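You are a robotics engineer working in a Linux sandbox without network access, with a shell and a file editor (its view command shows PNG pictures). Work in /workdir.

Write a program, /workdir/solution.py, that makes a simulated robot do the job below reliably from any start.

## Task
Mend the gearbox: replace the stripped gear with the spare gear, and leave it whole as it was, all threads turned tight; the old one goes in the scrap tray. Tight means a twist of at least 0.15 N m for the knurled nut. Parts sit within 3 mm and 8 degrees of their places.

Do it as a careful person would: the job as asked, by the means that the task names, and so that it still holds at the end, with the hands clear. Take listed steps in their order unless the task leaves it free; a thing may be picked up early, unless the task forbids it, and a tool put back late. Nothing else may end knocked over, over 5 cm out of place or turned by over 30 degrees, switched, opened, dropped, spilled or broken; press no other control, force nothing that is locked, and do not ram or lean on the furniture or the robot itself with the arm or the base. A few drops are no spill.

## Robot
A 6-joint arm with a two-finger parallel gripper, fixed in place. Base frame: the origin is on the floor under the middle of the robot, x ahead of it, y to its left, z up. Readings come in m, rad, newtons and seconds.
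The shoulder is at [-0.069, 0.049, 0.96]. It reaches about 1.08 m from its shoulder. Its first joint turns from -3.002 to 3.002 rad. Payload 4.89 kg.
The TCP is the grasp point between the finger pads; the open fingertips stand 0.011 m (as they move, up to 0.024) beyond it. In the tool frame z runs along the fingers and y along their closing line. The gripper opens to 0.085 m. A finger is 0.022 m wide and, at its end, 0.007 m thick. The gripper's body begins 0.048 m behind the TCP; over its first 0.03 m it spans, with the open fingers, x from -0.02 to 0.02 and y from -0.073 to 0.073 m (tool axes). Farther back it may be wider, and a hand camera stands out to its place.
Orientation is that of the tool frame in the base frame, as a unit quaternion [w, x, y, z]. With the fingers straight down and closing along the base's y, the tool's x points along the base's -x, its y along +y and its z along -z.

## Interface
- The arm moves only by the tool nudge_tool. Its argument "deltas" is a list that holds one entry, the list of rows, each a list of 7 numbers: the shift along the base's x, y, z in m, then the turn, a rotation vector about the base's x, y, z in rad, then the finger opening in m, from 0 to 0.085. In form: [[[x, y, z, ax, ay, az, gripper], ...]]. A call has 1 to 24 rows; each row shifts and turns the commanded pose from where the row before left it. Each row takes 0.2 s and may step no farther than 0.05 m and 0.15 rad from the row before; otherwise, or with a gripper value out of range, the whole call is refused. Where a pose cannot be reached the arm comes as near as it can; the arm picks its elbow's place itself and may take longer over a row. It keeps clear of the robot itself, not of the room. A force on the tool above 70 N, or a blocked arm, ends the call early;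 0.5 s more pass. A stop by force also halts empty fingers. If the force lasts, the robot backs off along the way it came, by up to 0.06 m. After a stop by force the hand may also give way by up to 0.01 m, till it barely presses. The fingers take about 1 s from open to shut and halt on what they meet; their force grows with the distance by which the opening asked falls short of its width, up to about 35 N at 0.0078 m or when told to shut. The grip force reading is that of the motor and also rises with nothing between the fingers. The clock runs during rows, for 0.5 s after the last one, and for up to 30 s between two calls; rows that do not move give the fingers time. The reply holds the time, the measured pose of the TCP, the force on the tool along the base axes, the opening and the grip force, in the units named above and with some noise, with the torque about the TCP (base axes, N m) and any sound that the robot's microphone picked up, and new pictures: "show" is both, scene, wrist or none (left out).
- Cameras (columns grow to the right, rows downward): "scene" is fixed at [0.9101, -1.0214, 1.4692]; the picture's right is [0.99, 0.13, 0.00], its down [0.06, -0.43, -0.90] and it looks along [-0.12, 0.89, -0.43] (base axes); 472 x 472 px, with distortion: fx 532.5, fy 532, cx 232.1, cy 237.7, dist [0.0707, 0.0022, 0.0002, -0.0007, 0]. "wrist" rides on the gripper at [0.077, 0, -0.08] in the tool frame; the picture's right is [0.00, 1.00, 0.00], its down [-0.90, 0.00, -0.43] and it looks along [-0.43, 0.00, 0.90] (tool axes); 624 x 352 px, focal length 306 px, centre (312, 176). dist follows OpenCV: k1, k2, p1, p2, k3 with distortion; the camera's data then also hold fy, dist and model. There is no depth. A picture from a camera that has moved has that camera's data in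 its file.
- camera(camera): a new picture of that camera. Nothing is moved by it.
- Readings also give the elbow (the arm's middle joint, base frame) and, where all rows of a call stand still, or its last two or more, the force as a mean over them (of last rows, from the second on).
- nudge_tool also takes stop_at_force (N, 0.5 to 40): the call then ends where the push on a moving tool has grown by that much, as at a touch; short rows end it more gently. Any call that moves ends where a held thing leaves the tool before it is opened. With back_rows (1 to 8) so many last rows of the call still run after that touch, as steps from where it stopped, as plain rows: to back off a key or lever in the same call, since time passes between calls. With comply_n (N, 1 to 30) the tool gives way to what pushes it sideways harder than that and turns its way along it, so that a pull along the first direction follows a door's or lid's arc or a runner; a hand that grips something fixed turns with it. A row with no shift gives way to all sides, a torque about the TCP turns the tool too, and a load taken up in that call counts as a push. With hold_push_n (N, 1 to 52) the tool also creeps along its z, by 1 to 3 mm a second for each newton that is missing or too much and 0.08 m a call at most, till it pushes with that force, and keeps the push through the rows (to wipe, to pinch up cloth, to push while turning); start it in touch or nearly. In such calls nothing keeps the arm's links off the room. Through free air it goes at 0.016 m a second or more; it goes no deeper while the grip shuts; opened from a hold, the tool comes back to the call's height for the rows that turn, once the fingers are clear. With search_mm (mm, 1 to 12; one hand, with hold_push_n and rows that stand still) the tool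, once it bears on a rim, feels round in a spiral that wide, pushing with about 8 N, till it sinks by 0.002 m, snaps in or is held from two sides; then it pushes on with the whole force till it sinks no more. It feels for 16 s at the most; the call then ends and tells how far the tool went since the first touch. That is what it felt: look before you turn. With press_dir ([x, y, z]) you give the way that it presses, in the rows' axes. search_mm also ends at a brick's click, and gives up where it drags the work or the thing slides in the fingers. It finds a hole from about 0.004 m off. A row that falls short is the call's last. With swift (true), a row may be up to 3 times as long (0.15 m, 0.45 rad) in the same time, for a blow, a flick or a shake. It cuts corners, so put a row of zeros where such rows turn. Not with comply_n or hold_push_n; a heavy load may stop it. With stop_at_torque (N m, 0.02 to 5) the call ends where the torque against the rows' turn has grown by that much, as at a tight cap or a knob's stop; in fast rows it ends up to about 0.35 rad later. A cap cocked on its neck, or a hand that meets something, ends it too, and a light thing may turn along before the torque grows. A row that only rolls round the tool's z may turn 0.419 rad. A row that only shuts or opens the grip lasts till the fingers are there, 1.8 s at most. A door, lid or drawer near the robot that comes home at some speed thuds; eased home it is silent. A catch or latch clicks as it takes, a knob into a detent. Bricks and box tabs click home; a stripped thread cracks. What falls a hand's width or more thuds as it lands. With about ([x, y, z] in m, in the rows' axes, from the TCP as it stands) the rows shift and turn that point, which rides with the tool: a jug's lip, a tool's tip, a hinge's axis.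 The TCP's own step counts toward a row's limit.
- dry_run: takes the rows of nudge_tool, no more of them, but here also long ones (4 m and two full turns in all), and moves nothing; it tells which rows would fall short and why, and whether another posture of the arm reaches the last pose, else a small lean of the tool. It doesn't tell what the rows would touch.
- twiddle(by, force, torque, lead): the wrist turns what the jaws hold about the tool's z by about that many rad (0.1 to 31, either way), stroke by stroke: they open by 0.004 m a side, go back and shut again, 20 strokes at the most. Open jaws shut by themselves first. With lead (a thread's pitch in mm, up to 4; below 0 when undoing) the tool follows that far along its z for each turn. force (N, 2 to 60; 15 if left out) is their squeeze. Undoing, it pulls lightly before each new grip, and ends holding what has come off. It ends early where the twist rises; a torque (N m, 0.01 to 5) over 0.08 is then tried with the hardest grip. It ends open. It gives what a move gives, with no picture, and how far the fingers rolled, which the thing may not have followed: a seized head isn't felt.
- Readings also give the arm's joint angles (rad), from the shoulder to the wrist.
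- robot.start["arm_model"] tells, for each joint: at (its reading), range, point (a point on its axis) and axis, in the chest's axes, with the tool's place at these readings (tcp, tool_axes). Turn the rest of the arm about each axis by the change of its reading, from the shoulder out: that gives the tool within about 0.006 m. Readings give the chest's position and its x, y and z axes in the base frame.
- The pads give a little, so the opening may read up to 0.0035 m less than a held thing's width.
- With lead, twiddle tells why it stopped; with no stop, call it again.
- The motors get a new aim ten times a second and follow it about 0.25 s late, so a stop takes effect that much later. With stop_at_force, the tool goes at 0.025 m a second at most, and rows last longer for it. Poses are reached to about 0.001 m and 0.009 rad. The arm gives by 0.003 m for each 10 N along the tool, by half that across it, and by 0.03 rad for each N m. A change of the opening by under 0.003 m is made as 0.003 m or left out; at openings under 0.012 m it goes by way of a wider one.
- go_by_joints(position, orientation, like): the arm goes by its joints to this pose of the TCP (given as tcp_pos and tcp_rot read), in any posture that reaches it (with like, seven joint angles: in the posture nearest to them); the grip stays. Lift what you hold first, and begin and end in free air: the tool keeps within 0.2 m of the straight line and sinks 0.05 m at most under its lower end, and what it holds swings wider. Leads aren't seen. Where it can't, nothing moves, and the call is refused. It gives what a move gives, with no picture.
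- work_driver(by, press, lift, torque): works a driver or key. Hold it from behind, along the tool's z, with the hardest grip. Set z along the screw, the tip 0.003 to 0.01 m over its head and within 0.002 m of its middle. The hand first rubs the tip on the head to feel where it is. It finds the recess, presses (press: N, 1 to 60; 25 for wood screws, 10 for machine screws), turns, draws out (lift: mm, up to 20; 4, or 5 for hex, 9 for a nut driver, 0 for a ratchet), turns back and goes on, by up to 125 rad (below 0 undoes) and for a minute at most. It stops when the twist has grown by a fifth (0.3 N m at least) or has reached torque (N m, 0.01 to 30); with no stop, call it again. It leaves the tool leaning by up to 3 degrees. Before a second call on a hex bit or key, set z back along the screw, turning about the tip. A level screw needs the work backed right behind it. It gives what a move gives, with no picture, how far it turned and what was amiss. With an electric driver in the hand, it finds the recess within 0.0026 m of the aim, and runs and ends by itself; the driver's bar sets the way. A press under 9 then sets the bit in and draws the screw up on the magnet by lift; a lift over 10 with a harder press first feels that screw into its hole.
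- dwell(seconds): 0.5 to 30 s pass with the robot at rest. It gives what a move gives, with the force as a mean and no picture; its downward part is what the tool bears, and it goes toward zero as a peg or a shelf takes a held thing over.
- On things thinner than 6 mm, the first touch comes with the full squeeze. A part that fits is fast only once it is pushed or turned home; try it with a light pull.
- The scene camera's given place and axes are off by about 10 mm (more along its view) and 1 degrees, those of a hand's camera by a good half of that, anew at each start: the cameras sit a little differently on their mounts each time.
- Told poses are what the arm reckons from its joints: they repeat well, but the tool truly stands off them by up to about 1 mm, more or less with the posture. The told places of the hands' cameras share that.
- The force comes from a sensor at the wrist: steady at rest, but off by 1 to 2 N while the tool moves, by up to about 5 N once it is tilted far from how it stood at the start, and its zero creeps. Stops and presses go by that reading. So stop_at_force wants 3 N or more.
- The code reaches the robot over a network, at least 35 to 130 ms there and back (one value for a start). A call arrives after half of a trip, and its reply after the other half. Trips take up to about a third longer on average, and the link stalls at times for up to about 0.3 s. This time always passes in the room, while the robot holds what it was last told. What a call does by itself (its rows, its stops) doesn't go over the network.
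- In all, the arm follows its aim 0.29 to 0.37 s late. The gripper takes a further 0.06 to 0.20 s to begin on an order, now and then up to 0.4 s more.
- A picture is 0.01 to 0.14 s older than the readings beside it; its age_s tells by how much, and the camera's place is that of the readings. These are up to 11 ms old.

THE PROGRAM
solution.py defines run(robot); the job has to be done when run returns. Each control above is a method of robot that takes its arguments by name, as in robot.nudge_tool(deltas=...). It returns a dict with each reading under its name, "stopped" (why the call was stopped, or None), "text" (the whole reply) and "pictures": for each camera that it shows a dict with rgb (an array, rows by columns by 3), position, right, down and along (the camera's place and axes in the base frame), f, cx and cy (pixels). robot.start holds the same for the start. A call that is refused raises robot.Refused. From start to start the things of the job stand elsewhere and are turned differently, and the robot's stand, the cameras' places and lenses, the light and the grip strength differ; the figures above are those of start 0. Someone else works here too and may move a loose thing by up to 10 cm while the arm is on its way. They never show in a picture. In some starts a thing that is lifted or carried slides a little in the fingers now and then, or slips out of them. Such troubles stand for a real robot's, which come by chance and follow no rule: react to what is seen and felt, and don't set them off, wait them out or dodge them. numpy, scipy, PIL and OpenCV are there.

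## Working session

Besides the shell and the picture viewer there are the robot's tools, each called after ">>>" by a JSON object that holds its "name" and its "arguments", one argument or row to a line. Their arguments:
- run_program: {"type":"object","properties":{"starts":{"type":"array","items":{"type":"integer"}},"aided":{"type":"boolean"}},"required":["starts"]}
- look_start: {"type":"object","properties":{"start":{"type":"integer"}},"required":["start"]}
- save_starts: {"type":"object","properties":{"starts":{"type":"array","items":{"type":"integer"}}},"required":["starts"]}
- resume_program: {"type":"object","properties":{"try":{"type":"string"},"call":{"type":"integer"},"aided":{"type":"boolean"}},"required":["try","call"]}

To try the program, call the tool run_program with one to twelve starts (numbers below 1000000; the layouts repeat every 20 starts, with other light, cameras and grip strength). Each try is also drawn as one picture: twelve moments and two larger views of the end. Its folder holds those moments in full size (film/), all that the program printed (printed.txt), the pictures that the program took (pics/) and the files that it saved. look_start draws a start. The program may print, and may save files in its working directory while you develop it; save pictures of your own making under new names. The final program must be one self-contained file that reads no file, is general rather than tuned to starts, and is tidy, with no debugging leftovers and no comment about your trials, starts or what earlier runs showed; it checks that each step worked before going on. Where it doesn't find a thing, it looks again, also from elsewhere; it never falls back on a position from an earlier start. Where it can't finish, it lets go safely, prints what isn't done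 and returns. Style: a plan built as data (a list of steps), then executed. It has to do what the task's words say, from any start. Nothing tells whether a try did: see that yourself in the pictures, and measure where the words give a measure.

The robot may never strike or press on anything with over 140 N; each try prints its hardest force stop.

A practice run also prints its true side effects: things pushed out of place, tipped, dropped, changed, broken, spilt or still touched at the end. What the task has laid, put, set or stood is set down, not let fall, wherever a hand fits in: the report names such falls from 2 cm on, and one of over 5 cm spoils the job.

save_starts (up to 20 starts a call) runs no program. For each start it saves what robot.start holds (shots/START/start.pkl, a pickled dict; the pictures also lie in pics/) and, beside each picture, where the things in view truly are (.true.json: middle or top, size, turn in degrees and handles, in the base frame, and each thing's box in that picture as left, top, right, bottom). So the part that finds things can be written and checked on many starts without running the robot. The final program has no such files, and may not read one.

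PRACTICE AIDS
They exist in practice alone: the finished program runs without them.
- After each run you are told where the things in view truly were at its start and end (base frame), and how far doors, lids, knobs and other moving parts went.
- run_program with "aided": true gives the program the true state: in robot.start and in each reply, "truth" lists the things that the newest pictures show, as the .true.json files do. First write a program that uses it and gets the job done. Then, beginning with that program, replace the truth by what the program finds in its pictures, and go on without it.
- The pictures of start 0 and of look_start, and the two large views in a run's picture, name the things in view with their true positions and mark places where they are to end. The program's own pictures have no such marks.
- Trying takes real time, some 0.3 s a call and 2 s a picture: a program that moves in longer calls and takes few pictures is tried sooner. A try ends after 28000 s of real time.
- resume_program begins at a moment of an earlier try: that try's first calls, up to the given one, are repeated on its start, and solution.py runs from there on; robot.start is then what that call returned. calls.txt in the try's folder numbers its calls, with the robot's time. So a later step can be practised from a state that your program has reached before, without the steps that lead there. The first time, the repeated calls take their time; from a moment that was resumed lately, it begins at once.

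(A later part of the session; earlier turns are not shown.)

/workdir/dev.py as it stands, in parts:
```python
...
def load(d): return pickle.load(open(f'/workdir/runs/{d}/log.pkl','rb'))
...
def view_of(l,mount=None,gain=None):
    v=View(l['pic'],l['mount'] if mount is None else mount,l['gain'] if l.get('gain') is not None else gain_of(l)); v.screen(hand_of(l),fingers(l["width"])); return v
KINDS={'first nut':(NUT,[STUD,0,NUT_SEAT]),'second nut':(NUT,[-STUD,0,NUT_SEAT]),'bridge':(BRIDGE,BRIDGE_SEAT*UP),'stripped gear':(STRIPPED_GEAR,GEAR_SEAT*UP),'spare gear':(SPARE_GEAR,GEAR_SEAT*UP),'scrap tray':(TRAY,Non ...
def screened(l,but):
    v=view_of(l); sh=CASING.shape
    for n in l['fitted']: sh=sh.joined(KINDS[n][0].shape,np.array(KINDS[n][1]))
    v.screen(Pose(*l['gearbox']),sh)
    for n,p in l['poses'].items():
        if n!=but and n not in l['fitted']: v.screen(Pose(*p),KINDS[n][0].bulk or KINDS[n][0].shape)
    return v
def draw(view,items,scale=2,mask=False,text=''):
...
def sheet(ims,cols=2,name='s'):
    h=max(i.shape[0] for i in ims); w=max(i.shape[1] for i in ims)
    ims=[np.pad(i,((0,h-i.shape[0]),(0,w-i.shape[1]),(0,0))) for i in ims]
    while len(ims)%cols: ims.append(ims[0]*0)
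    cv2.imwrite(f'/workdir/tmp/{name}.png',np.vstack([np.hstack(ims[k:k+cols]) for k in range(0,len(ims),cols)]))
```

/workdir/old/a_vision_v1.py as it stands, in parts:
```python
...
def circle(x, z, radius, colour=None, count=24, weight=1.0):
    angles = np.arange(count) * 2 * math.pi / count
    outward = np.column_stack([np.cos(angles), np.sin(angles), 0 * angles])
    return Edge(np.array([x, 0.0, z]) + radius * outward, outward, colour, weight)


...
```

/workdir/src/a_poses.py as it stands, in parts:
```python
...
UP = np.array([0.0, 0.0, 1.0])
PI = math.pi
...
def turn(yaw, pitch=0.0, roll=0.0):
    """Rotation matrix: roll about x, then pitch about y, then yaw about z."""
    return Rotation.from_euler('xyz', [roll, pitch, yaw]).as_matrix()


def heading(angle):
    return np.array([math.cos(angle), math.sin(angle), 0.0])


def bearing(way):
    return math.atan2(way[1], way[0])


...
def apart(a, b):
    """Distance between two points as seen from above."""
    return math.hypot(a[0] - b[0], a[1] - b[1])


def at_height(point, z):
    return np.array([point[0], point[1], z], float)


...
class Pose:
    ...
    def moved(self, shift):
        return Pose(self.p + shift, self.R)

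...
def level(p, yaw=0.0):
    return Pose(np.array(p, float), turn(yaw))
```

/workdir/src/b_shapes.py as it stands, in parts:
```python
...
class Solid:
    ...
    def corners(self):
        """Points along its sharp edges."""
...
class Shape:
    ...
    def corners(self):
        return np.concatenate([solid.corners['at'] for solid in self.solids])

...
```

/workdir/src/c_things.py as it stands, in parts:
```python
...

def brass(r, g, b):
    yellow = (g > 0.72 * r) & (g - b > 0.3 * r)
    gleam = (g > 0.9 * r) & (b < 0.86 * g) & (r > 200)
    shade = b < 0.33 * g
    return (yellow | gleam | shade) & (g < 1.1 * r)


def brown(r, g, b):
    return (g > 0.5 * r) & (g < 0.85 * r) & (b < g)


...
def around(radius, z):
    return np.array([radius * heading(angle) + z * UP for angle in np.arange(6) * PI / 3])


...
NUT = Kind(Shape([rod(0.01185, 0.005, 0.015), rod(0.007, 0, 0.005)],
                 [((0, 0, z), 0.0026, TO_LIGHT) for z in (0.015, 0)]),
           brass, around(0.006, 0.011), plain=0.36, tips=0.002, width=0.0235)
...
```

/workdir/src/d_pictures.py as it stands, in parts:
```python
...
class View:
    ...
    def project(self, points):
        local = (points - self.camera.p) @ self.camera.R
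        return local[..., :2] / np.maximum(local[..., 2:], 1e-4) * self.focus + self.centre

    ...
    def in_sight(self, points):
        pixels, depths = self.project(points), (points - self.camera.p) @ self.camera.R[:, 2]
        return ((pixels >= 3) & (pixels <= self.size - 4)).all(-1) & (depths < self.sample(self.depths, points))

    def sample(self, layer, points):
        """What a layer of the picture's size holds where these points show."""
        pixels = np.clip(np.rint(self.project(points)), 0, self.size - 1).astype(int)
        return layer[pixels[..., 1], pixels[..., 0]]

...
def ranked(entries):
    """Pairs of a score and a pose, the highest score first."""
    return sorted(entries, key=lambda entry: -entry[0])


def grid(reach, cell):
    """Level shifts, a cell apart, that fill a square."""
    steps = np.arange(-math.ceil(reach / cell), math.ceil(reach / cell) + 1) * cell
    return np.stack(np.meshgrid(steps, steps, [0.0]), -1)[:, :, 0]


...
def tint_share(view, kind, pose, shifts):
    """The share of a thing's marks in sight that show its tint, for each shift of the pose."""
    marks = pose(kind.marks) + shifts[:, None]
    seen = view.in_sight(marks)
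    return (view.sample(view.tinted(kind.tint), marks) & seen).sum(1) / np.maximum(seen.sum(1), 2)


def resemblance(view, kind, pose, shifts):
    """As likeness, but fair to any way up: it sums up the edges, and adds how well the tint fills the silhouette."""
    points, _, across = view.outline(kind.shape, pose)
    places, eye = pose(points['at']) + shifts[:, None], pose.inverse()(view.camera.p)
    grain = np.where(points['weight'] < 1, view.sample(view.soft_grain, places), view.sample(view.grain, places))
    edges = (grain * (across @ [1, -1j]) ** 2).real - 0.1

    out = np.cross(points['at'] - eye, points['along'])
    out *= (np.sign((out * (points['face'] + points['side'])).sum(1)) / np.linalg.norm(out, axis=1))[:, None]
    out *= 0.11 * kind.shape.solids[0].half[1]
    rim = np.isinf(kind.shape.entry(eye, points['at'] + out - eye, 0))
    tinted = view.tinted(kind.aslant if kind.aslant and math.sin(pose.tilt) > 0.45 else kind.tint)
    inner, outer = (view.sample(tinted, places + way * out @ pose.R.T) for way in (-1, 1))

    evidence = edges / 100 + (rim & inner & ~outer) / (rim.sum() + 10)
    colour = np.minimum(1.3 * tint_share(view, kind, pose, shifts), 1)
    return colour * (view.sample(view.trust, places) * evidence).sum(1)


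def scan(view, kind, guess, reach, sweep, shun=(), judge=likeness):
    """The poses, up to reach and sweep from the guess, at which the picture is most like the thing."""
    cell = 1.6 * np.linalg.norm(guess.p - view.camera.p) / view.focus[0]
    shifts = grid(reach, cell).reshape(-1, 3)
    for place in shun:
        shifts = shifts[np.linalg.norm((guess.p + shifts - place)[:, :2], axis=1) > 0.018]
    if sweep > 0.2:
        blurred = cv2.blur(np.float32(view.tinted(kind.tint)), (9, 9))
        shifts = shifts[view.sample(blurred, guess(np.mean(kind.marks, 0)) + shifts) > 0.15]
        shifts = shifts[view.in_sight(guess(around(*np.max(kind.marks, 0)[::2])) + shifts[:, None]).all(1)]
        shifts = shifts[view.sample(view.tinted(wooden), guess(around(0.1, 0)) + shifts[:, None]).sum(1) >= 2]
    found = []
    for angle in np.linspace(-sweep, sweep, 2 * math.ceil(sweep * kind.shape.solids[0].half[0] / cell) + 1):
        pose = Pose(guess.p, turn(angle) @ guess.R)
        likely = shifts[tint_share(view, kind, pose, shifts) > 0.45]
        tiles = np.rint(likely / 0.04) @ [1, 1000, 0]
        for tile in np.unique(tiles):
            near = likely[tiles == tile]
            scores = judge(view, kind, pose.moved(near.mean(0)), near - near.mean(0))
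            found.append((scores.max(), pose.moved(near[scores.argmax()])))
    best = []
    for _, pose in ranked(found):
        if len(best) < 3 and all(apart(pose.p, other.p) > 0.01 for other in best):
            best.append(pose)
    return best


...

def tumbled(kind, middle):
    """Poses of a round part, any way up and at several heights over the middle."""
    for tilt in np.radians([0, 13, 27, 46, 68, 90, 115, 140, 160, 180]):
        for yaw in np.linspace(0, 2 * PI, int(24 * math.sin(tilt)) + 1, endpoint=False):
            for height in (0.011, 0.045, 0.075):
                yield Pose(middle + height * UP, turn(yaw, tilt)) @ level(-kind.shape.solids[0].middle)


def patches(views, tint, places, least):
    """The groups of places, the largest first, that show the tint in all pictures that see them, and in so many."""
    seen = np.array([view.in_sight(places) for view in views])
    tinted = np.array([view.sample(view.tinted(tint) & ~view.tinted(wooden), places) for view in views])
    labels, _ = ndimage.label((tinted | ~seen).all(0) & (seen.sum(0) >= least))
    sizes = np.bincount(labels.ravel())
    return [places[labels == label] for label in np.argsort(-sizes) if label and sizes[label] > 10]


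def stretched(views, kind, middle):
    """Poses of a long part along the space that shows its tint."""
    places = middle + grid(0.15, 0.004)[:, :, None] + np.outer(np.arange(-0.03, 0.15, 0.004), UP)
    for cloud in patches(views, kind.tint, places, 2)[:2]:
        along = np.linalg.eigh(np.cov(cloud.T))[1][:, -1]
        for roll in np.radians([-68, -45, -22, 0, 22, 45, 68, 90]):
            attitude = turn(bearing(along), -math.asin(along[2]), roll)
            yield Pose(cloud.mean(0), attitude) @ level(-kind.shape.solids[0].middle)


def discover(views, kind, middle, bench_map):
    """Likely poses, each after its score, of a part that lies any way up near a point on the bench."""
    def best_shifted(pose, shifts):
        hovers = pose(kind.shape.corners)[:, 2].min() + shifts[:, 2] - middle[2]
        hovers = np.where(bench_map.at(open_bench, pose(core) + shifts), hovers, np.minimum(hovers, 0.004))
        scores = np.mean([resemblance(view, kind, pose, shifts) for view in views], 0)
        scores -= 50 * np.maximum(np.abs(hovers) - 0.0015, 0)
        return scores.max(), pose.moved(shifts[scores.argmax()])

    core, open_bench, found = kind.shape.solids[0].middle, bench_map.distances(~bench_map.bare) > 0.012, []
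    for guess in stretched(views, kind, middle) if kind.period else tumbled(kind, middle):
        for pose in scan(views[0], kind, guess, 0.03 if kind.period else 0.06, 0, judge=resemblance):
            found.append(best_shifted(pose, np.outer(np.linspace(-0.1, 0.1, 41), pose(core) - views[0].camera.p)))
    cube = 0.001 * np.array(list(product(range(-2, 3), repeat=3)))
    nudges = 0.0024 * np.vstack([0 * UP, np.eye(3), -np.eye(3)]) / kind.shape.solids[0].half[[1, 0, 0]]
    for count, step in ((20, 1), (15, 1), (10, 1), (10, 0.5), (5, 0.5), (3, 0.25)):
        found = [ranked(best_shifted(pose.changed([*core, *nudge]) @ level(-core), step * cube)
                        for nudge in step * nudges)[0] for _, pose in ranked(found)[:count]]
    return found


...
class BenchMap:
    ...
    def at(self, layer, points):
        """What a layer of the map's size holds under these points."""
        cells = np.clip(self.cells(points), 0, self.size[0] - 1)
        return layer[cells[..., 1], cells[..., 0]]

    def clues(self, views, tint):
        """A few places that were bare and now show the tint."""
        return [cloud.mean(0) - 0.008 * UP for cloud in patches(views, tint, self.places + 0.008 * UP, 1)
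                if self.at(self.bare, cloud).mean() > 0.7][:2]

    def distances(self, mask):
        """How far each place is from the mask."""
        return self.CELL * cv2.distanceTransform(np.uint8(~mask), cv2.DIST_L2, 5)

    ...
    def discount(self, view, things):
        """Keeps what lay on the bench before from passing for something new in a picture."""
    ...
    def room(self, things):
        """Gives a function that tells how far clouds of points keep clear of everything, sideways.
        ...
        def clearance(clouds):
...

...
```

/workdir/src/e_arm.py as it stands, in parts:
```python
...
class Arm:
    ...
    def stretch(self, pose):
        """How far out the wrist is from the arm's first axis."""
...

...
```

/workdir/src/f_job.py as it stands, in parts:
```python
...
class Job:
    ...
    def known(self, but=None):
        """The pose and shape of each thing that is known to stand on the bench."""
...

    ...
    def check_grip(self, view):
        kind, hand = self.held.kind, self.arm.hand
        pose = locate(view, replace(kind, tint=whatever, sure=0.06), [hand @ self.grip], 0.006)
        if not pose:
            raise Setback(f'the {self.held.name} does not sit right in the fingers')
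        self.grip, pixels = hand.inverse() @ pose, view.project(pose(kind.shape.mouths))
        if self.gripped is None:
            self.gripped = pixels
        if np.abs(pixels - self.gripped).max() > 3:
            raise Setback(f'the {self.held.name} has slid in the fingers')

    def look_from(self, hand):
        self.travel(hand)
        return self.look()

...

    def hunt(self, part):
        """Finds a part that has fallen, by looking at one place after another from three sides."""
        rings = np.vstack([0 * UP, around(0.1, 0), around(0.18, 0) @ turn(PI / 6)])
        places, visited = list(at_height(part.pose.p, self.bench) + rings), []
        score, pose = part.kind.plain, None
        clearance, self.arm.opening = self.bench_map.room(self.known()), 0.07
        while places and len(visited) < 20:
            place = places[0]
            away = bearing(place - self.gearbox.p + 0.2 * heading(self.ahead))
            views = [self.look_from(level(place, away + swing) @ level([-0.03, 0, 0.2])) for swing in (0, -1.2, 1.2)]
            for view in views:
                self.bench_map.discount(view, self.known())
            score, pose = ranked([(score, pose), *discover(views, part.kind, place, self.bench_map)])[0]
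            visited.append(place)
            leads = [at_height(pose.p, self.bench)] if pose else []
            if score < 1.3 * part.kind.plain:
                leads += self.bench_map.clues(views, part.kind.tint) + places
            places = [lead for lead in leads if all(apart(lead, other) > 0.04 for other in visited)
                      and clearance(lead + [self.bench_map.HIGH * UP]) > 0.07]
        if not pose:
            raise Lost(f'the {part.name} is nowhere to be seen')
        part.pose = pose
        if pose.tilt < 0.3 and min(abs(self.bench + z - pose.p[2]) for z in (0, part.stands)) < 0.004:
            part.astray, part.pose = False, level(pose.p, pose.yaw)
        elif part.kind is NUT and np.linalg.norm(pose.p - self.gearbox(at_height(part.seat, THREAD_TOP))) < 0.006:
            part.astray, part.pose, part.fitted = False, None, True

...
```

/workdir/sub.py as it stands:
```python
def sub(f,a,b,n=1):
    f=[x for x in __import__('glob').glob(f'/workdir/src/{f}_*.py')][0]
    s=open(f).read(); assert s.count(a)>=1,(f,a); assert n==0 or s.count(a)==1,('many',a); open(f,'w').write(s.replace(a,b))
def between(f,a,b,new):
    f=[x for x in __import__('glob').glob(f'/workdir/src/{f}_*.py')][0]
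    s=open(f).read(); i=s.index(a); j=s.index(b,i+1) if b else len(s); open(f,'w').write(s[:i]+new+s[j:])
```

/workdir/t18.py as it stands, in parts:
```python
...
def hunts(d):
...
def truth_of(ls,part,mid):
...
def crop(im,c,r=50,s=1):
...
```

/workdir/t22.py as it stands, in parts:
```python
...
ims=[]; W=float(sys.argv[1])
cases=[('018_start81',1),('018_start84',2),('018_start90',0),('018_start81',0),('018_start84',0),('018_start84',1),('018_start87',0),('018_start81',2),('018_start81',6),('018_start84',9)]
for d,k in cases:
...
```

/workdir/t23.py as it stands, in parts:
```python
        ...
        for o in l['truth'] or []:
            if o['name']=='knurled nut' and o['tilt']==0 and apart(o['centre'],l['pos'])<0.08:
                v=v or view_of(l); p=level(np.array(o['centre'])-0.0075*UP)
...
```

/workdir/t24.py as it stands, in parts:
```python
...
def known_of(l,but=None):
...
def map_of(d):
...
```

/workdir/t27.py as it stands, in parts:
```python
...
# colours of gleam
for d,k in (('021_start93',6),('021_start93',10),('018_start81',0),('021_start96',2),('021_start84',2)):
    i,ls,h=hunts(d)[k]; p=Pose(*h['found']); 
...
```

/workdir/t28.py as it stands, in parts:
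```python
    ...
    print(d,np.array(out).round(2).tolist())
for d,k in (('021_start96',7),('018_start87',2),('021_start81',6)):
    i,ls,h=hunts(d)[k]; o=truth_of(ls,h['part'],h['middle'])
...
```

View /workdir/tmp/s.png

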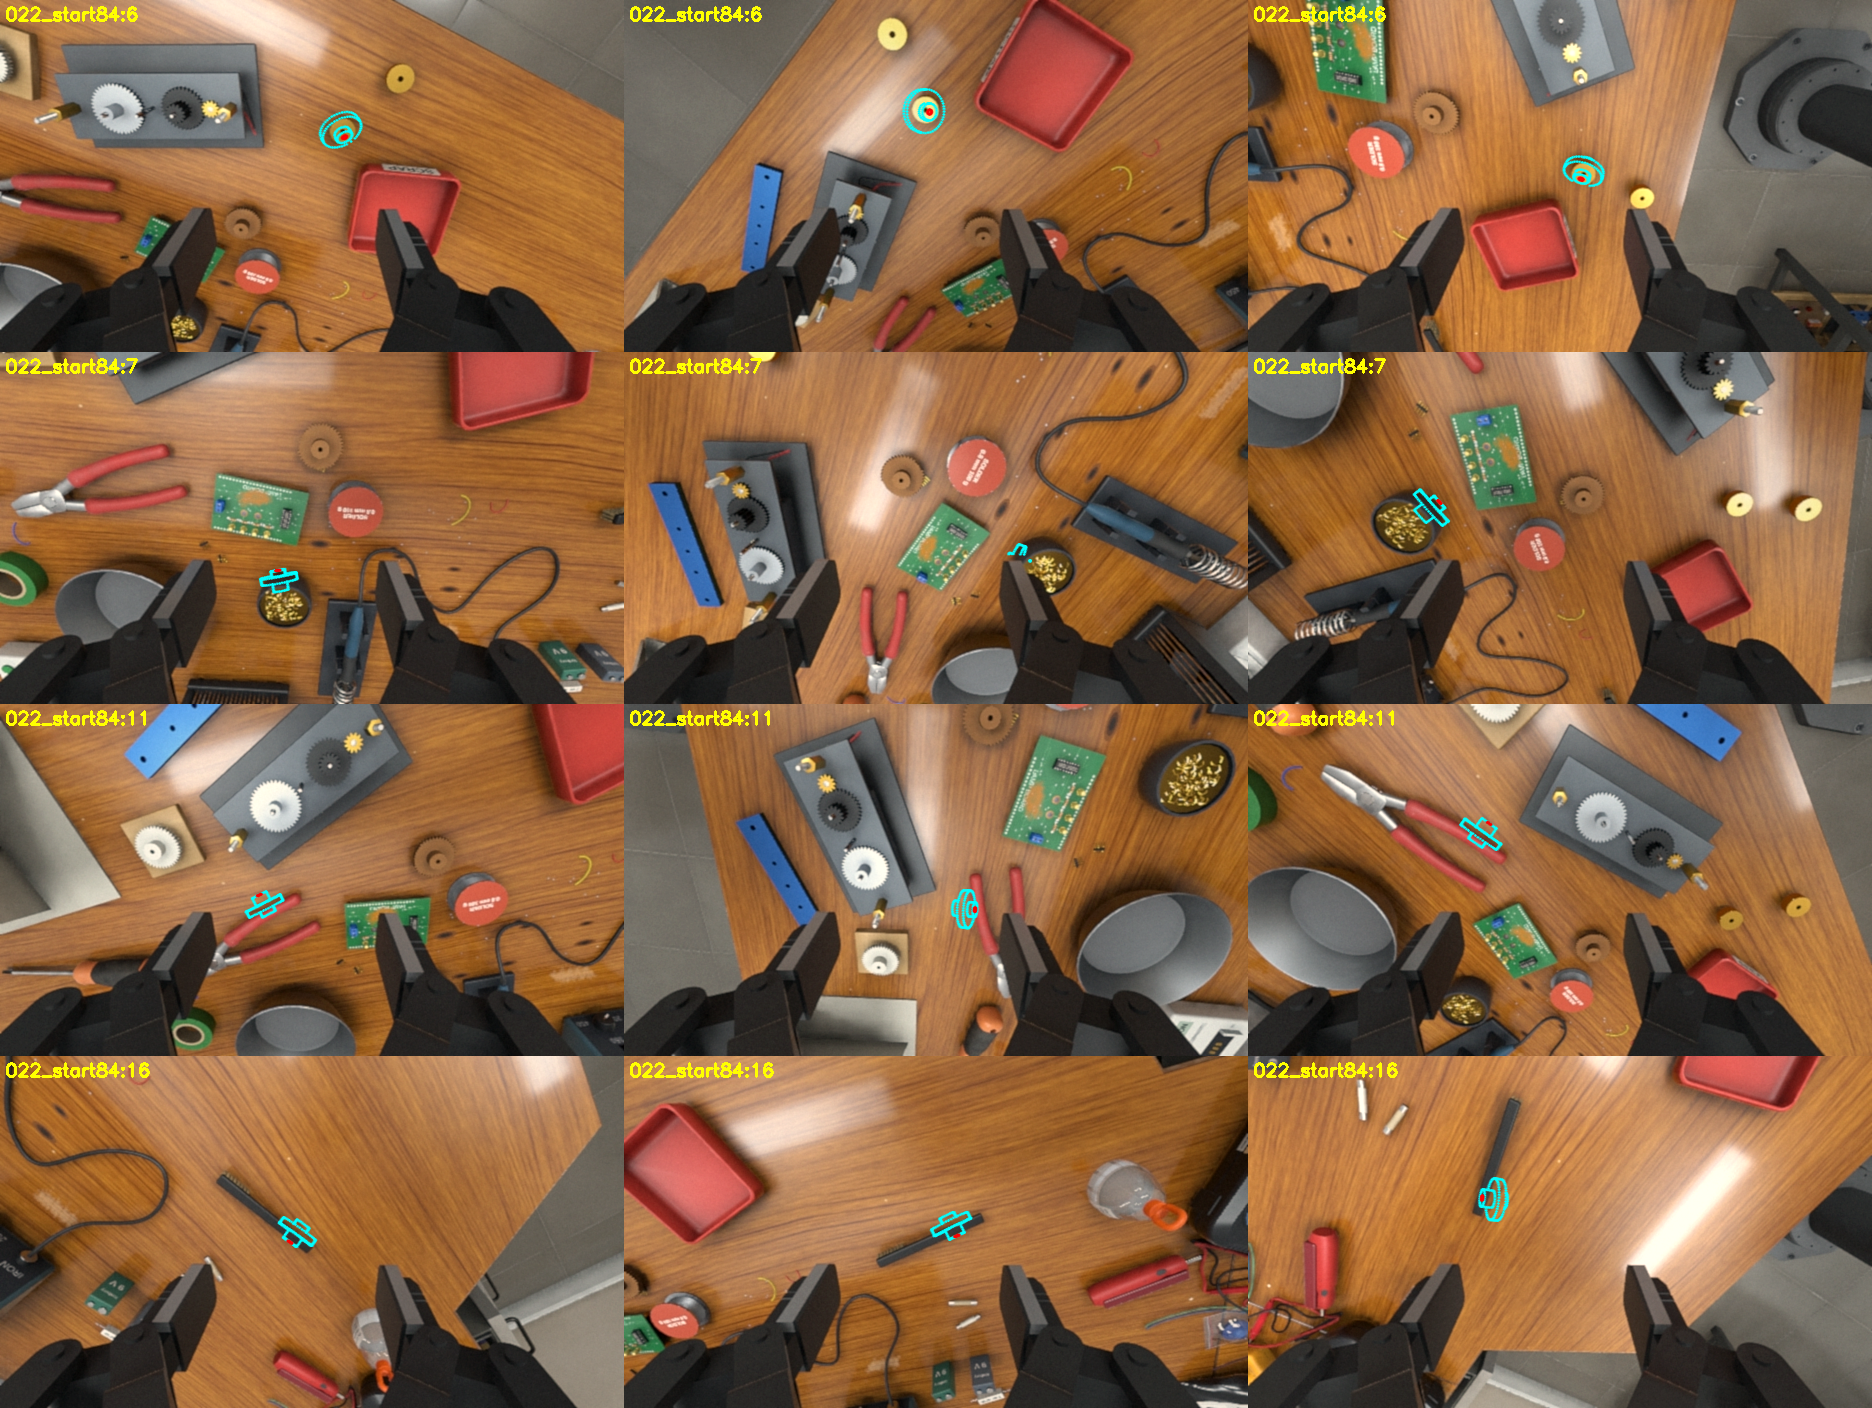

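```bash
cd /workdir; cat > t30.py <<'E'
from t24 import *
pl=np.full((700,1400,3),255,np.uint8)
def put(a,col,off):
    for r,g,b in a:
        cv2.circle(pl,(int((g/max(r,1)-0.3)*900)+off,int(700-b/max(g,1)*650)),1,col,-1)
for d in ('018_start81','018_start84','021_start81','021_start84','021_start96','022_start84','022_start87','022_start90','022_start93','022_start99'):
    for k,(i,ls,h) in enumerate(hunts(d)):
        if 'nut' not in h['part'] or not h['found']: continue
        o=truth_of(ls,h['part'],h['middle']); p=Pose(*h['found']); true=o is not None and np.linalg.norm(p(0.0075*UP)-o['centre'])<0.006
        pts=p(np.vstack([around(r,0.01)@turn(r*100) for r in (0.005,0.007,0.008,0.009)]))
        for l in ls:
            v=screened(l,h['part']); a=v.sample(cv2.GaussianBlur(v.rgb,(0,0),0.8),pts[v.in_sight(pts)])
            put(a[a[:,0]<130],(0,160,0) if true else (0,0,255),0); put(a[a[:,0]>=130],(0,160,0) if true else (0,0,255),700)
for off in (0,700):
    for x in np.arange(.3,1.1,.1): cv2.putText(pl,f'{x:.1f}',(int((x-.3)*900)+off,695),0,.4,(0,0,0)); cv2.line(pl,(int((x-.3)*900)+off,0),(int((x-.3)*900)+off,700),(200,200,200))
for y in np.arange(.1,1.1,.1): cv2.putText(pl,f'{y:.1f}',(0,int(700-y*650)),0,.4,(0,0,0)); cv2.line(pl,(0,int(700-y*650)),(1400,int(700-y*650)),(200,200,200))
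cv2.imwrite('tmp/s.png',pl)
E
timeout 550 python t30.py
```

```text
(no output)
```

View /workdir/tmp/s.png

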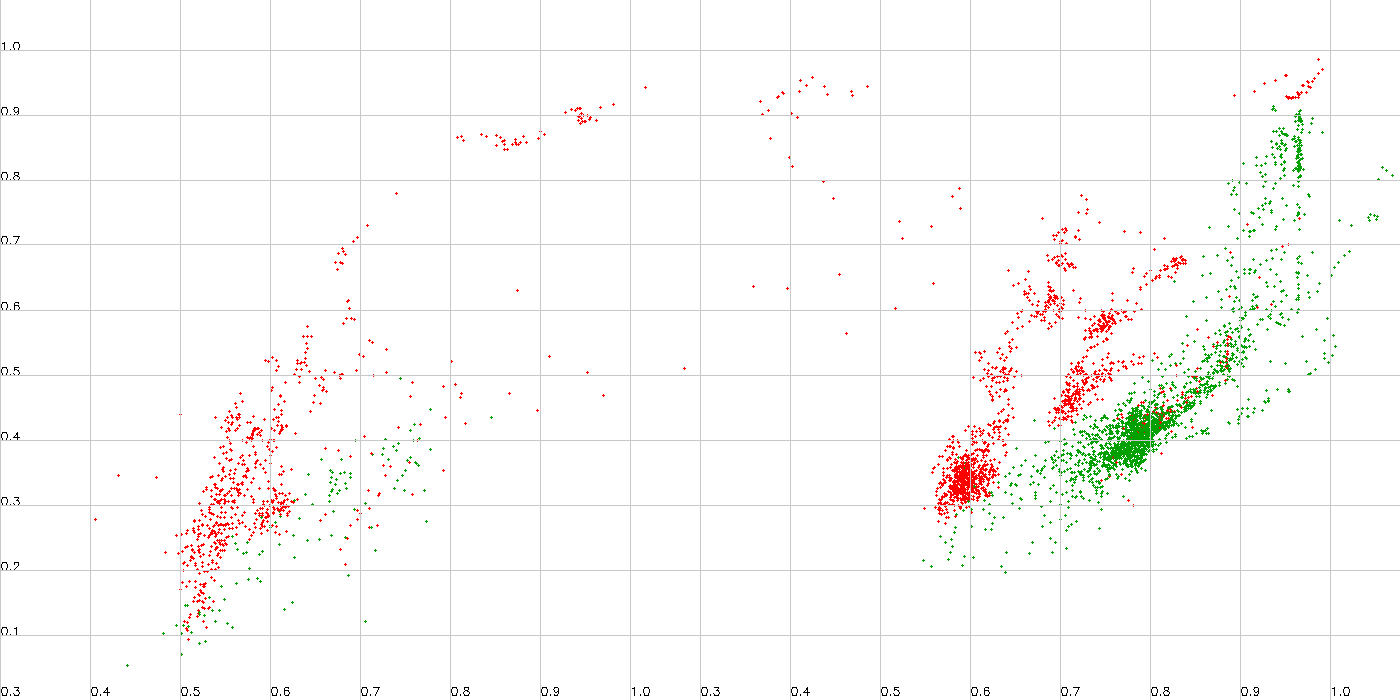

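```bash
cd /workdir; cat > t31.py <<'E'
from t24 import *
def brass2(r,g,b): return (b*r<g*(1.6*g-0.71*r))&(g<1.1*r)&(b<0.9*g)
N2=replace(NUT,tint=brass2); z=np.zeros((1,3))
for d in sorted(glob.glob('runs/01[567]_*')+glob.glob('runs/02[12]*')):
    d=d[5:]
    try: L=load(d)
    except Exception: continue
    out=[]
    for l in L:
        if l['held'] or not l.get('truth') or l.get('gain') is None or not any(t in l['tag'] for t in ('pick_up','remove','seated')): continue
        for o in l['truth']:
            if o['name']=='knurled nut' and o['tilt']<3 and apart(o['centre'],l['pos'])<0.08:
                v=view_of(l); p=level(np.array(o['centre'])-0.0075*UP)
                if v.in_sight(p(NUT.marks)).all(): out.append((tint_share(v,NUT,p,z)[0],tint_share(v,N2,p,z)[0]))
    out=np.array(out)
    if len(out): print(d,len(out),out.min(0),out.mean(0),np.sort(out[:,1])[:4])
E
timeout 550 python t31.py
```

```text
015_start40 10 [1. 1.] [1. 1.] [1. 1. 1. 1.]
015_start43 7 [0.17 0.5 ] [0.88 0.93] [0.5 1.  1.  1. ]
015_start51 3 [1. 1.] [1. 1.] [1. 1. 1.]
015_start55 2 [1. 1.] [1. 1.] [1. 1.]
016_start44 8 [1. 1.] [1. 1.] [1. 1. 1. 1.]
016_start46 2 [1. 1.] [1. 1.] [1. 1.]
016_start51 13 [0. 0.] [0.79 0.79] [0.   0.   0.33 1.  ]
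016_start55 10 [0.5  0.67] [0.9  0.93] [0.67 0.67 1.   1.  ]
017_start61 9 [1. 1.] [1. 1.] [1. 1. 1. 1.]
017_start62 11 [0.67 0.67] [0.97 0.97] [0.67 1.   1.   1.  ]
017_start65 1 [1. 1.] [1. 1.] [1.]
017_start66 13 [1. 1.] [1. 1.] [1. 1. 1. 1.]
017_start67 14 [1. 1.] [1. 1.] [1. 1. 1. 1.]
017_start68 8 [0.67 1.  ] [0.96 1.  ] [1. 1. 1. 1.]
017_start69 6 [1. 1.] [1. 1.] [1. 1. 1. 1.]
017_start72 8 [1. 1.] [1. 1.] [1. 1. 1. 1.]
017_start73 11 [1.   0.83] [1.   0.98] [0.83 1.   1.   1.  ]
017_start74 11 [1. 1.] [1. 1.] [1. 1. 1. 1.]
017_start78 11 [1. 1.] [1. 1.] [1. 1. 1. 1.]
017_start79 12 [1. 1.] [1. 1.] [1. 1. 1. 1.]
021_start81 7 [1. 1.] [1. 1.] [1. 1. 1. 1.]
021_start84 6 [0. 0.] [0.78 0.83] [0. 1. 1. 1.]
021_start87 7 [1. 1.] [1. 1.] [1. 1. 1. 1.]
021_start90 1 [1. 1.] [1. 1.] [1.]
021_start93 5 [1. 1.] [1. 1.] [1. 1. 1. 1.]
021_start96 15 [1. 1.] [1. 1.] [1. 1. 1. 1.]
022_start81 4 [1. 1.] [1. 1.] [1. 1. 1. 1.]
022_start84 20 [1. 1.] [1. 1.] [1. 1. 1. 1.]
022_start87 19 [0.17 0.  ] [0.94 0.83] [0.   0.   0.17 0.67]
022_start90 5 [0.5  0.67] [0.9  0.93] [0.67 1.   1.   1.  ]
022_start93 20 [1. 1.] [1. 1.] [1. 1. 1. 1.]
022_start99 23 [1.   0.83] [1.   0.99] [0.83 1.   1.   1.  ]
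```

```bash
cd /workdir; python - <<'E'
from sub import *
between('c',"def brass(","def brown",'''def brass(r, g, b):
    yellow = b * r < g * (1.6 * g - 0.71 * r)
    gleam = (g > 0.9 * r) & (b < 0.9 * g) & (r > 200)
    return (yellow | gleam) & (g < 1.1 * r)


''')
between('d',"    tinted = view.tinted(kind.aslant","def scan(",'''    inner, outer = (view.sample(view.tinted(kind.tint), places + way * out @ pose.R.T) for way in (-1, 1))

    evidence = edges / 100 + (rim & inner & ~outer) / (rim.sum() + 10)
    filled = np.clip(2.5 * tint_share(view, kind, pose, shifts) - 1, 0, 1)
    return filled * (view.sample(view.trust, places) * evidence).sum(1)


''')
between('d',"def tumbled(","def patches",'''def tumbled(kind, middle):
    """Poses of a round part, each way up that it may rest and at several heights over the middle."""
    for tilt in np.radians([0, 18, 46, 90, 140, 162, 180]):
        for yaw in np.linspace(0, 2 * PI, int(24 * math.sin(tilt)) + 1, endpoint=False):
            for height in (0.011, 0.045, 0.075):
                yield Pose(middle + height * UP, turn(yaw, tilt)) @ level(-kind.shape.solids[0].middle)


''')
between('d',"def patches(","def discover",'''def stretched(views, kind, middle):
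    """Poses of a long part along the largest spaces that show its tint in the pictures."""
    places = middle + grid(0.15, 0.004)[:, :, None] + np.outer(np.arange(-0.03, 0.15, 0.004), UP)
    seen = np.array([view.in_sight(places) for view in views])
    tinted = np.array([view.sample(view.tinted(kind.tint), places) for view in views])
    labels, _ = ndimage.label((tinted | ~seen).all(0) & (seen.sum(0) >= 2))
    sizes = np.bincount(labels.ravel())
    for cloud in [places[labels == label] for label in np.argsort(-sizes) if label and sizes[label] > 10][:2]:
        along = np.linalg.eigh(np.cov(cloud.T))[1][:, -1]
        for roll in np.radians([-68, -45, -22, 0, 22, 45, 68, 90]):
            attitude = turn(bearing(along), -math.asin(along[2]), roll)
            yield Pose(cloud.mean(0), attitude) @ level(-kind.shape.solids[0].middle)


''')
between('d',"def discover(","    cube = ",'''def discover(views, kind, middle, bench_map):
    """Likely poses, each after its score, of a part that lies any way up near a point on the bench."""
    def lying(pose):
        return replace(kind, tint=kind.aslant) if kind.aslant and math.sin(pose.tilt) > 0.45 else kind

    def best_shifted(pose, shifts):
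        hovers = pose(kind.shape.corners)[:, 2].min() + shifts[:, 2] - middle[2]
        hovers = np.where(bench_map.at(open_bench, pose(core) + shifts), hovers, np.minimum(hovers, 0.004))
        scores = np.mean([resemblance(view, lying(pose), pose, shifts) for view in views], 0)
        scores -= 50 * np.maximum(np.abs(hovers) - 0.0015, 0)
        return scores.max(), pose.moved(shifts[scores.argmax()])

    core, open_bench, found = kind.shape.solids[0].middle, bench_map.distances(~bench_map.bare) > 0.012, []
    for guess in stretched(views, kind, middle) if kind.period else tumbled(kind, middle):
        for pose in scan(views[0], lying(guess), guess, 0.03 if kind.period else 0.08, 0, judge=resemblance):
            found.append(best_shifted(pose, np.outer(np.linspace(-0.1, 0.1, 41), pose(core) - views[0].camera.p)))
''')
between('d',"    def clues(","    def distances","")
between('f',"    def hunt(self, part):","        if not pose:\n            raise Lost",'''    def hunt(self, part):
        """Finds a part that has fallen, by looking at one place after another from three sides."""
        rings = np.vstack([0 * UP, around(0.11, 0), around(0.2, 0) @ turn(PI / 6)])
        places, visited = list(at_height(part.pose.p, self.bench) + rings), []
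        score, pose = part.kind.plain, None
        clearance, self.arm.opening = self.bench_map.room(self.known()), 0.07
        while places and len(visited) < 20:
            place = places[0]
            away = bearing(place - self.gearbox.p + 0.2 * heading(self.ahead))
            views = [self.look_from(level(place, away + swing) @ level([-0.03, 0, 0.2])) for swing in (0, -1.2, 1.2)]
            for view in views:
                self.bench_map.discount(view, self.known())
            score, pose = ranked([(score, pose), *discover(views, part.kind, place, self.bench_map)])[0]
            visited.append(place)
            leads = ([at_height(pose.p, self.bench)] if pose else []) + (places if score < 1.3 * part.kind.plain else [])
            places = [lead for lead in leads if all(apart(lead, other) > 0.05 for other in visited)
                      and clearance(lead + [self.bench_map.HIGH * UP]) > 0.07
                      and self.arm.stretch(level(lead)) < self.reach + 0.05]
''')
E
cat > t32.py <<'E'
from t24 import *
import t18
ds=sys.argv[1:]
for d in ds:
    only=None
    if ':' in d: d,only=d.split(':'); only=[int(x) for x in only.split(',')]
    bm=map_of(d)
    for k,(i,ls,h) in enumerate(hunts(d)):
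        if only and k not in only: continue
        o=truth_of(ls,h['part'],h['middle']); kind=KINDS[h['part']][0]
        views=[view_of(l) for l in ls]; [bm.discount(v,known_of(ls[-1],h['part'])) for v in views]; t=time.time()
        res=ranked(t18.discover(views,kind,h["middle"],bm))
        dist=o and round(1000*apart(o['centre'],h['middle']))
        if not res: print(d,k,h['part'],dist,'none',flush=True); continue
        s,p=res[0]; c=p(kind.shape.corners.max(0)*UP/2); err=o and 1000*np.linalg.norm(c-o['centre'])
        print(d[1:],k,h['part'],'dist',dist,'tilt',o and o['tilt'],'TRUE' if o and err<8 else 'false',f'{s:.2f}@{math.degrees(p.tilt):.0f} err {err or 0:.0f}',(c*1000).round(),round(time.time()-t),flush=True)
E
(timeout 570 python t32.py 022_start84:0,1,3,4,6,7,10,11,16 021_start81:5,6,12 > tmp/a.txt 2>&1 &  timeout 570 python t32.py 022_start87:0,1,4,5,7,11 021_start84:2,8 021_start96:2,3,7 018_start81:0,1 018_start84:2 018_start87:2,3 022_start81:0,1 > tmp/b.txt 2>&1; wait); cat tmp/a.txt tmp/b.txt
```

```text
22_start84 0 first nut dist 80 tilt 180 TRUE 1.47@170 err 1 [823. 279. 758.] 11
22_start84 1 first nut dist 6 tilt 90 TRUE 0.52@91 err 1 [602. 419. 760.] 10
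22_start84 3 second nut dist 4 tilt 180 TRUE 1.42@174 err 2 [614. 435. 758.] 11
22_start84 4 second nut dist 5 tilt 90 TRUE 0.52@102 err 5 [553. 432. 763.] 12
22_start84 6 stripped gear dist 115 tilt 0 false 0.42@44 err 21 [703. 556. 767.] 34
22_start84 7 stripped gear dist 155 tilt 0 false 0.38@88 err 150 [846. 646. 768.] 28
22_start84 10 stripped gear dist 201 tilt 0 false 0.25@60 err 186 [537. 549. 769.] 30
22_start84 11 stripped gear dist 124 tilt 0 false 0.18@94 err 18 [720. 545. 768.] 29
22_start84 16 stripped gear dist 368 tilt 0 false 0.24@83 err 314 [529. 809. 768.] 36
21_start81 5 stripped gear dist 92 tilt 140 false 0.48@90 err 11 [694. 696. 768.] 33
21_start81 6 stripped gear dist 51 tilt 140 TRUE 0.57@28 err 4 [695. 707. 763.] 38
21_start81 12 stripped gear dist 55 tilt 140 TRUE 0.64@29 err 5 [700. 701. 762.] 34
22_start87 0 first nut dist 34 tilt 0 TRUE 0.64@7 err 1 [713. 340. 765.] 10
22_start87 1 first nut dist 1 tilt 0 TRUE 0.59@1 err 1 [712. 340. 765.] 11
22_start87 4 first nut dist 2 tilt 0 TRUE 0.56@21 err 2 [714. 342. 766.] 10
22_start87 5 first nut dist 278 tilt 0 false 0.11@58 err 331 [1042.  363.  760.] 9
22_start87 7 first nut dist 233 tilt 0 false 0.24@67 err 300 [887. 585. 763.] 17
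22_start87 11 first nut dist 340 tilt 0 false 0.21@41 err 314 [858. 619. 761.] 11
21_start84 2 first nut dist 6 tilt 90 TRUE 0.48@97 err 0 [525. 448. 762.] 9
21_start84 8 first nut dist 103 tilt 0 false 0.16@116 err 184 [770. 574. 763.] 8
21_start96 2 second nut dist 5 tilt 90 TRUE 0.65@95 err 2 [792. 374. 760.] 10
21_start96 3 second nut dist 5 tilt 44 TRUE 0.42@130 err 3 [792. 372. 761.] 9
21_start96 7 stripped gear dist 67 tilt 180 TRUE 0.49@176 err 3 [781. 655. 758.] 32
18_start81 0 first nut dist 4 tilt 180 TRUE 1.45@177 err 2 [710. 519. 759.] 12
18_start81 1 first nut dist 13 tilt 90 TRUE 0.74@88 err 1 [751. 369. 762.] 12
18_start84 2 second nut dist 4 tilt 90 TRUE 0.51@85 err 3 [633. 560. 763.] 9
18_start87 2 stripped gear dist 17 tilt 0 TRUE 0.57@7 err 1 [608. 478. 760.] 45
18_start87 3 spare gear dist 43 tilt 180 TRUE 1.47@172 err 1 [774. 258. 761.] 28
22_start81 0 bridge dist 28 tilt 14 TRUE 1.37@7 err 1 [621. 637. 760.] 7
22_start81 1 bridge dist 0 tilt 14 false 0.94@65 err 20 [611. 639. 778.] 6
```

```bash
cd /workdir; cat > t33.py <<'E'
from t24 import *
def mk(c):
    def f(r,g,b): return ((b*r<g*(1.6*g-c*r))|((g>0.9*r)&(b<0.9*g)&(r>200)))&(g<1.1*r)
    return f
def old(r,g,b): return (((g>0.72*r)&(g-b>0.3*r))|(b<0.33*g))&(g<1.1*r)
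ims=[]
for d,k in (('021_start96',3),('021_start81',0),('021_start84',2),('022_start84',4),('022_start87',5)):
    i,ls,h=hunts(d)[k]; c=Pose(*h['found'])(0.0075*UP)
    for l in ls:
        v=view_of(l); p=v.project(c); ims.append(crop(draw(v,[],2),p,30,2))
        for t in (old,mk(.71),mk(.66)):
            ims.append(crop(cv2.resize(v.tinted(t).astype(np.uint8)*255,None,fx=2,fy=2,interpolation=0)[:,:,None].repeat(3,2),p,30,2))
sheet(ims,12)
E
python t33.py
```

```text
(no output)
```

View /workdir/tmp/s.png

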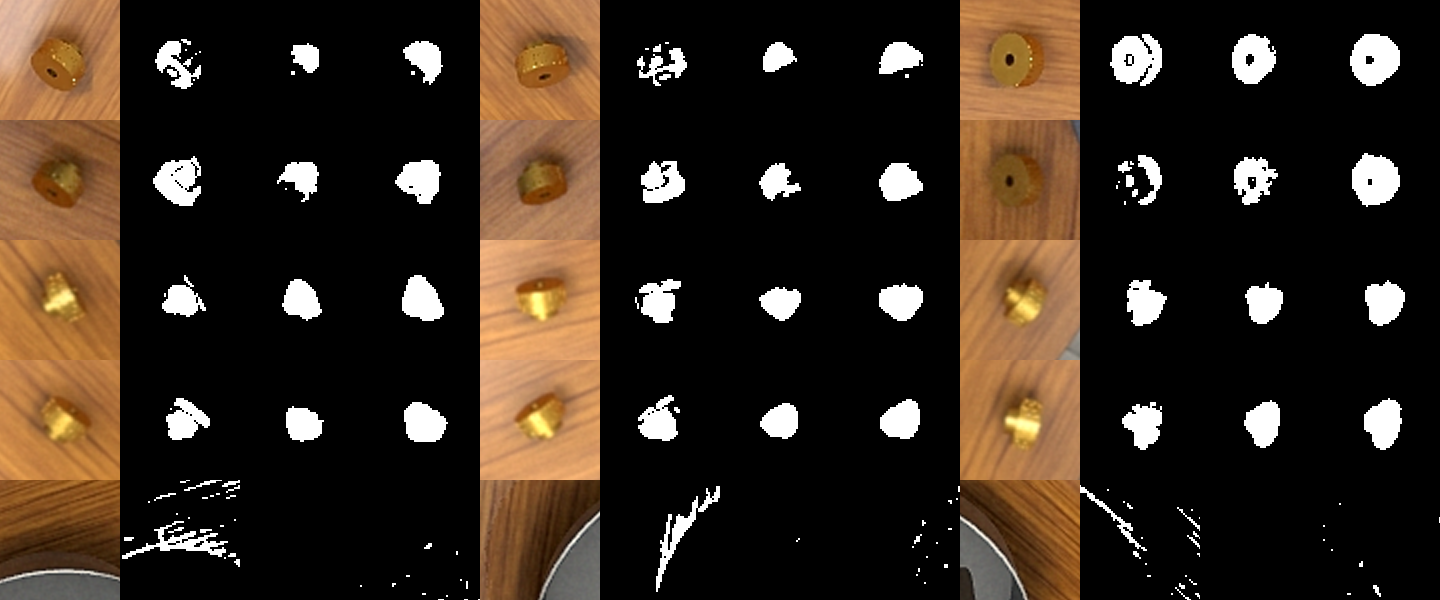

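```bash
cd /workdir; python - <<'E'
from sub import *
sub('c',"(1.6 * g - 0.71 * r)","(1.6 * g - 0.65 * r)")
sub('d',"np.clip(2.5 * tint_share(view, kind, pose, shifts) - 1, 0, 1)","np.clip(2 * tint_share(view, kind, pose, shifts) - 0.4, 0, 1)")
E
(timeout 570 python t32.py 022_start84:1,2,4,5,7,10,16 021_start81:0,6,12 022_start93 > tmp/a.txt 2>&1 &  timeout 570 python t32.py 022_start87:0,4,5,6,7,9,11 021_start84:2,8 021_start96:2,3 018_start81:1 018_start84:2 021_start93:6,10 022_start90:0,1,2,3,4,5,6,7,8 > tmp/b.txt 2>&1; wait); cat tmp/a.txt tmp/b.txt
```

```text
22_start84 1 first nut dist 6 tilt 90 TRUE 0.68@90 err 1 [601. 418. 761.] 17
22_start84 2 first nut dist 2 tilt 0 TRUE 1.37@12 err 2 [587. 452. 758.] 16
22_start84 4 second nut dist 5 tilt 90 TRUE 0.65@95 err 2 [548. 434. 761.] 13
22_start84 5 second nut dist 5 tilt 0 TRUE 1.35@10 err 2 [547. 453. 759.] 14
22_start84 7 stripped gear dist 155 tilt 0 false 0.38@39 err 149 [841. 651. 764.] 31
22_start84 10 stripped gear dist 201 tilt 0 false 0.26@60 err 186 [536. 550. 768.] 29
22_start84 16 stripped gear dist 368 tilt 0 false 0.39@144 err 313 [536. 812. 762.] 32
21_start81 0 second nut dist 19 tilt 43 TRUE 0.78@49 err 2 [562. 686. 758.] 13
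21_start81 6 stripped gear dist 51 tilt 140 TRUE 0.56@150 err 2 [696. 705. 762.] 39
21_start81 12 stripped gear dist 55 tilt 140 TRUE 0.64@29 err 5 [700. 701. 762.] 32
22_start93 0 first nut dist 125 tilt 0 false 0.54@101 err 211 [744. 311. 762.] 24
22_start93 1 first nut dist 5 tilt 90 TRUE 0.78@85 err 1 [665. 566. 761.] 16
22_start93 2 first nut dist 4 tilt 0 TRUE 1.35@2 err 1 [649. 541. 758.] 16
22_start93 3 second nut dist 74 tilt 146 TRUE 0.99@152 err 1 [508. 494. 762.] 22
22_start93 4 second nut dist 5 tilt 146 TRUE 1.02@146 err 1 [508. 495. 762.] 15
22_start93 5 second nut dist 6 tilt 0 TRUE 1.32@5 err 1 [480. 463. 758.] 17
22_start93 6 bridge dist 24 tilt 0 TRUE 1.82@6 err 0 [680. 422. 754.] 6
22_start93 7 spare gear dist 50 tilt 140 TRUE 1.13@144 err 1 [722. 374. 762.] 18
22_start93 8 spare gear dist 6 tilt 140 TRUE 1.05@142 err 1 [721. 374. 762.] 17
22_start93 9 spare gear dist 30 tilt 180 TRUE 1.65@179 err 2 [562. 536. 760.] 16
22_start93 10 spare gear dist 33 tilt 180 TRUE 1.67@180 err 1 [598. 490. 760.] 16
22_start93 11 spare gear dist 32 tilt 180 TRUE 1.50@173 err 1 [553. 537. 761.] 15
22_start93 12 spare gear dist 28 tilt 180 TRUE 1.67@179 err 1 [575. 482. 760.] 16
22_start93 13 spare gear dist 23 tilt 180 TRUE 1.66@178 err 1 [560. 534. 760.] 14
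22_start93 14 spare gear dist 35 tilt 140 TRUE 1.61@140 err 0 [580. 476. 763.] 13
22_start93 15 spare gear dist 7 tilt 140 TRUE 1.60@139 err 1 [579. 476. 763.] 16
22_start87 0 first nut dist 34 tilt 0 TRUE 0.55@27 err 4 [714. 339. 767.] 17
22_start87 4 first nut dist 2 tilt 0 TRUE 0.54@22 err 3 [714. 341. 767.] 18
22_start87 5 first nut dist 278 tilt 0 false 0.13@107 err 333 [1031.  437.  765.] 16
22_start87 6 first nut dist 255 tilt 0 false 0.36@125 err 272 [891. 546. 764.] 16
22_start87 7 first nut dist 233 tilt 0 false 0.24@45 err 342 [942. 595. 758.] 21
22_start87 9 first nut dist 339 tilt 0 false 0.61@140 err 418 [1025.  618.  762.] 19
22_start87 11 first nut dist 340 tilt 0 false 0.65@38 err 423 [981. 667. 760.] 21
21_start84 2 first nut dist 6 tilt 90 TRUE 0.67@95 err 2 [524. 450. 762.] 9
21_start84 8 first nut dist 103 tilt 0 false 0.27@90 err 38 [673. 455. 793.] 10
21_start96 2 second nut dist 5 tilt 90 TRUE 0.85@90 err 2 [793. 374. 760.] 12
21_start96 3 second nut dist 5 tilt 44 TRUE 0.72@44 err 3 [791. 374. 757.] 11
18_start81 1 first nut dist 13 tilt 90 TRUE 0.88@87 err 1 [751. 369. 762.] 12
18_start84 2 second nut dist 4 tilt 90 TRUE 0.66@90 err 1 [634. 561. 762.] 12
21_start93 6 first nut dist 100 tilt 180 TRUE 0.81@26 err 5 [799. 532. 761.] 17
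21_start93 10 first nut dist 127 tilt 180 false 0.42@73 err 103 [758. 441. 762.] 19
22_start90 0 first nut dist 160 tilt 0 false 0.33@48 err 138 [708. 487. 843.] 9
22_start90 1 first nut dist 153 tilt 0 false 0.27@52 err 212 [767. 710. 762.] 14
22_start90 2 first nut dist 213 tilt 0 false 0.03@139 err 154 [677. 460. 763.] 6
22_start90 3 first nut dist 108 tilt 0 false 0.13@43 err 68 [598. 578. 759.] 7
22_start90 4 first nut dist 160 tilt 0 false 0.22@47 err 126 [699. 495. 845.] 8
22_start90 5 first nut dist 152 tilt 0 false 0.25@58 err 212 [766. 711. 762.] 14
22_start90 6 first nut dist 241 tilt 0 false 0.35@48 err 316 [818. 811. 762.] 16
22_start90 7 first nut dist 150 tilt 0 false 0.26@53 err 213 [760. 721. 762.] 12
22_start90 8 first nut dist 160 tilt 0 false 0.31@47 err 135 [708. 491. 840.] 8
```

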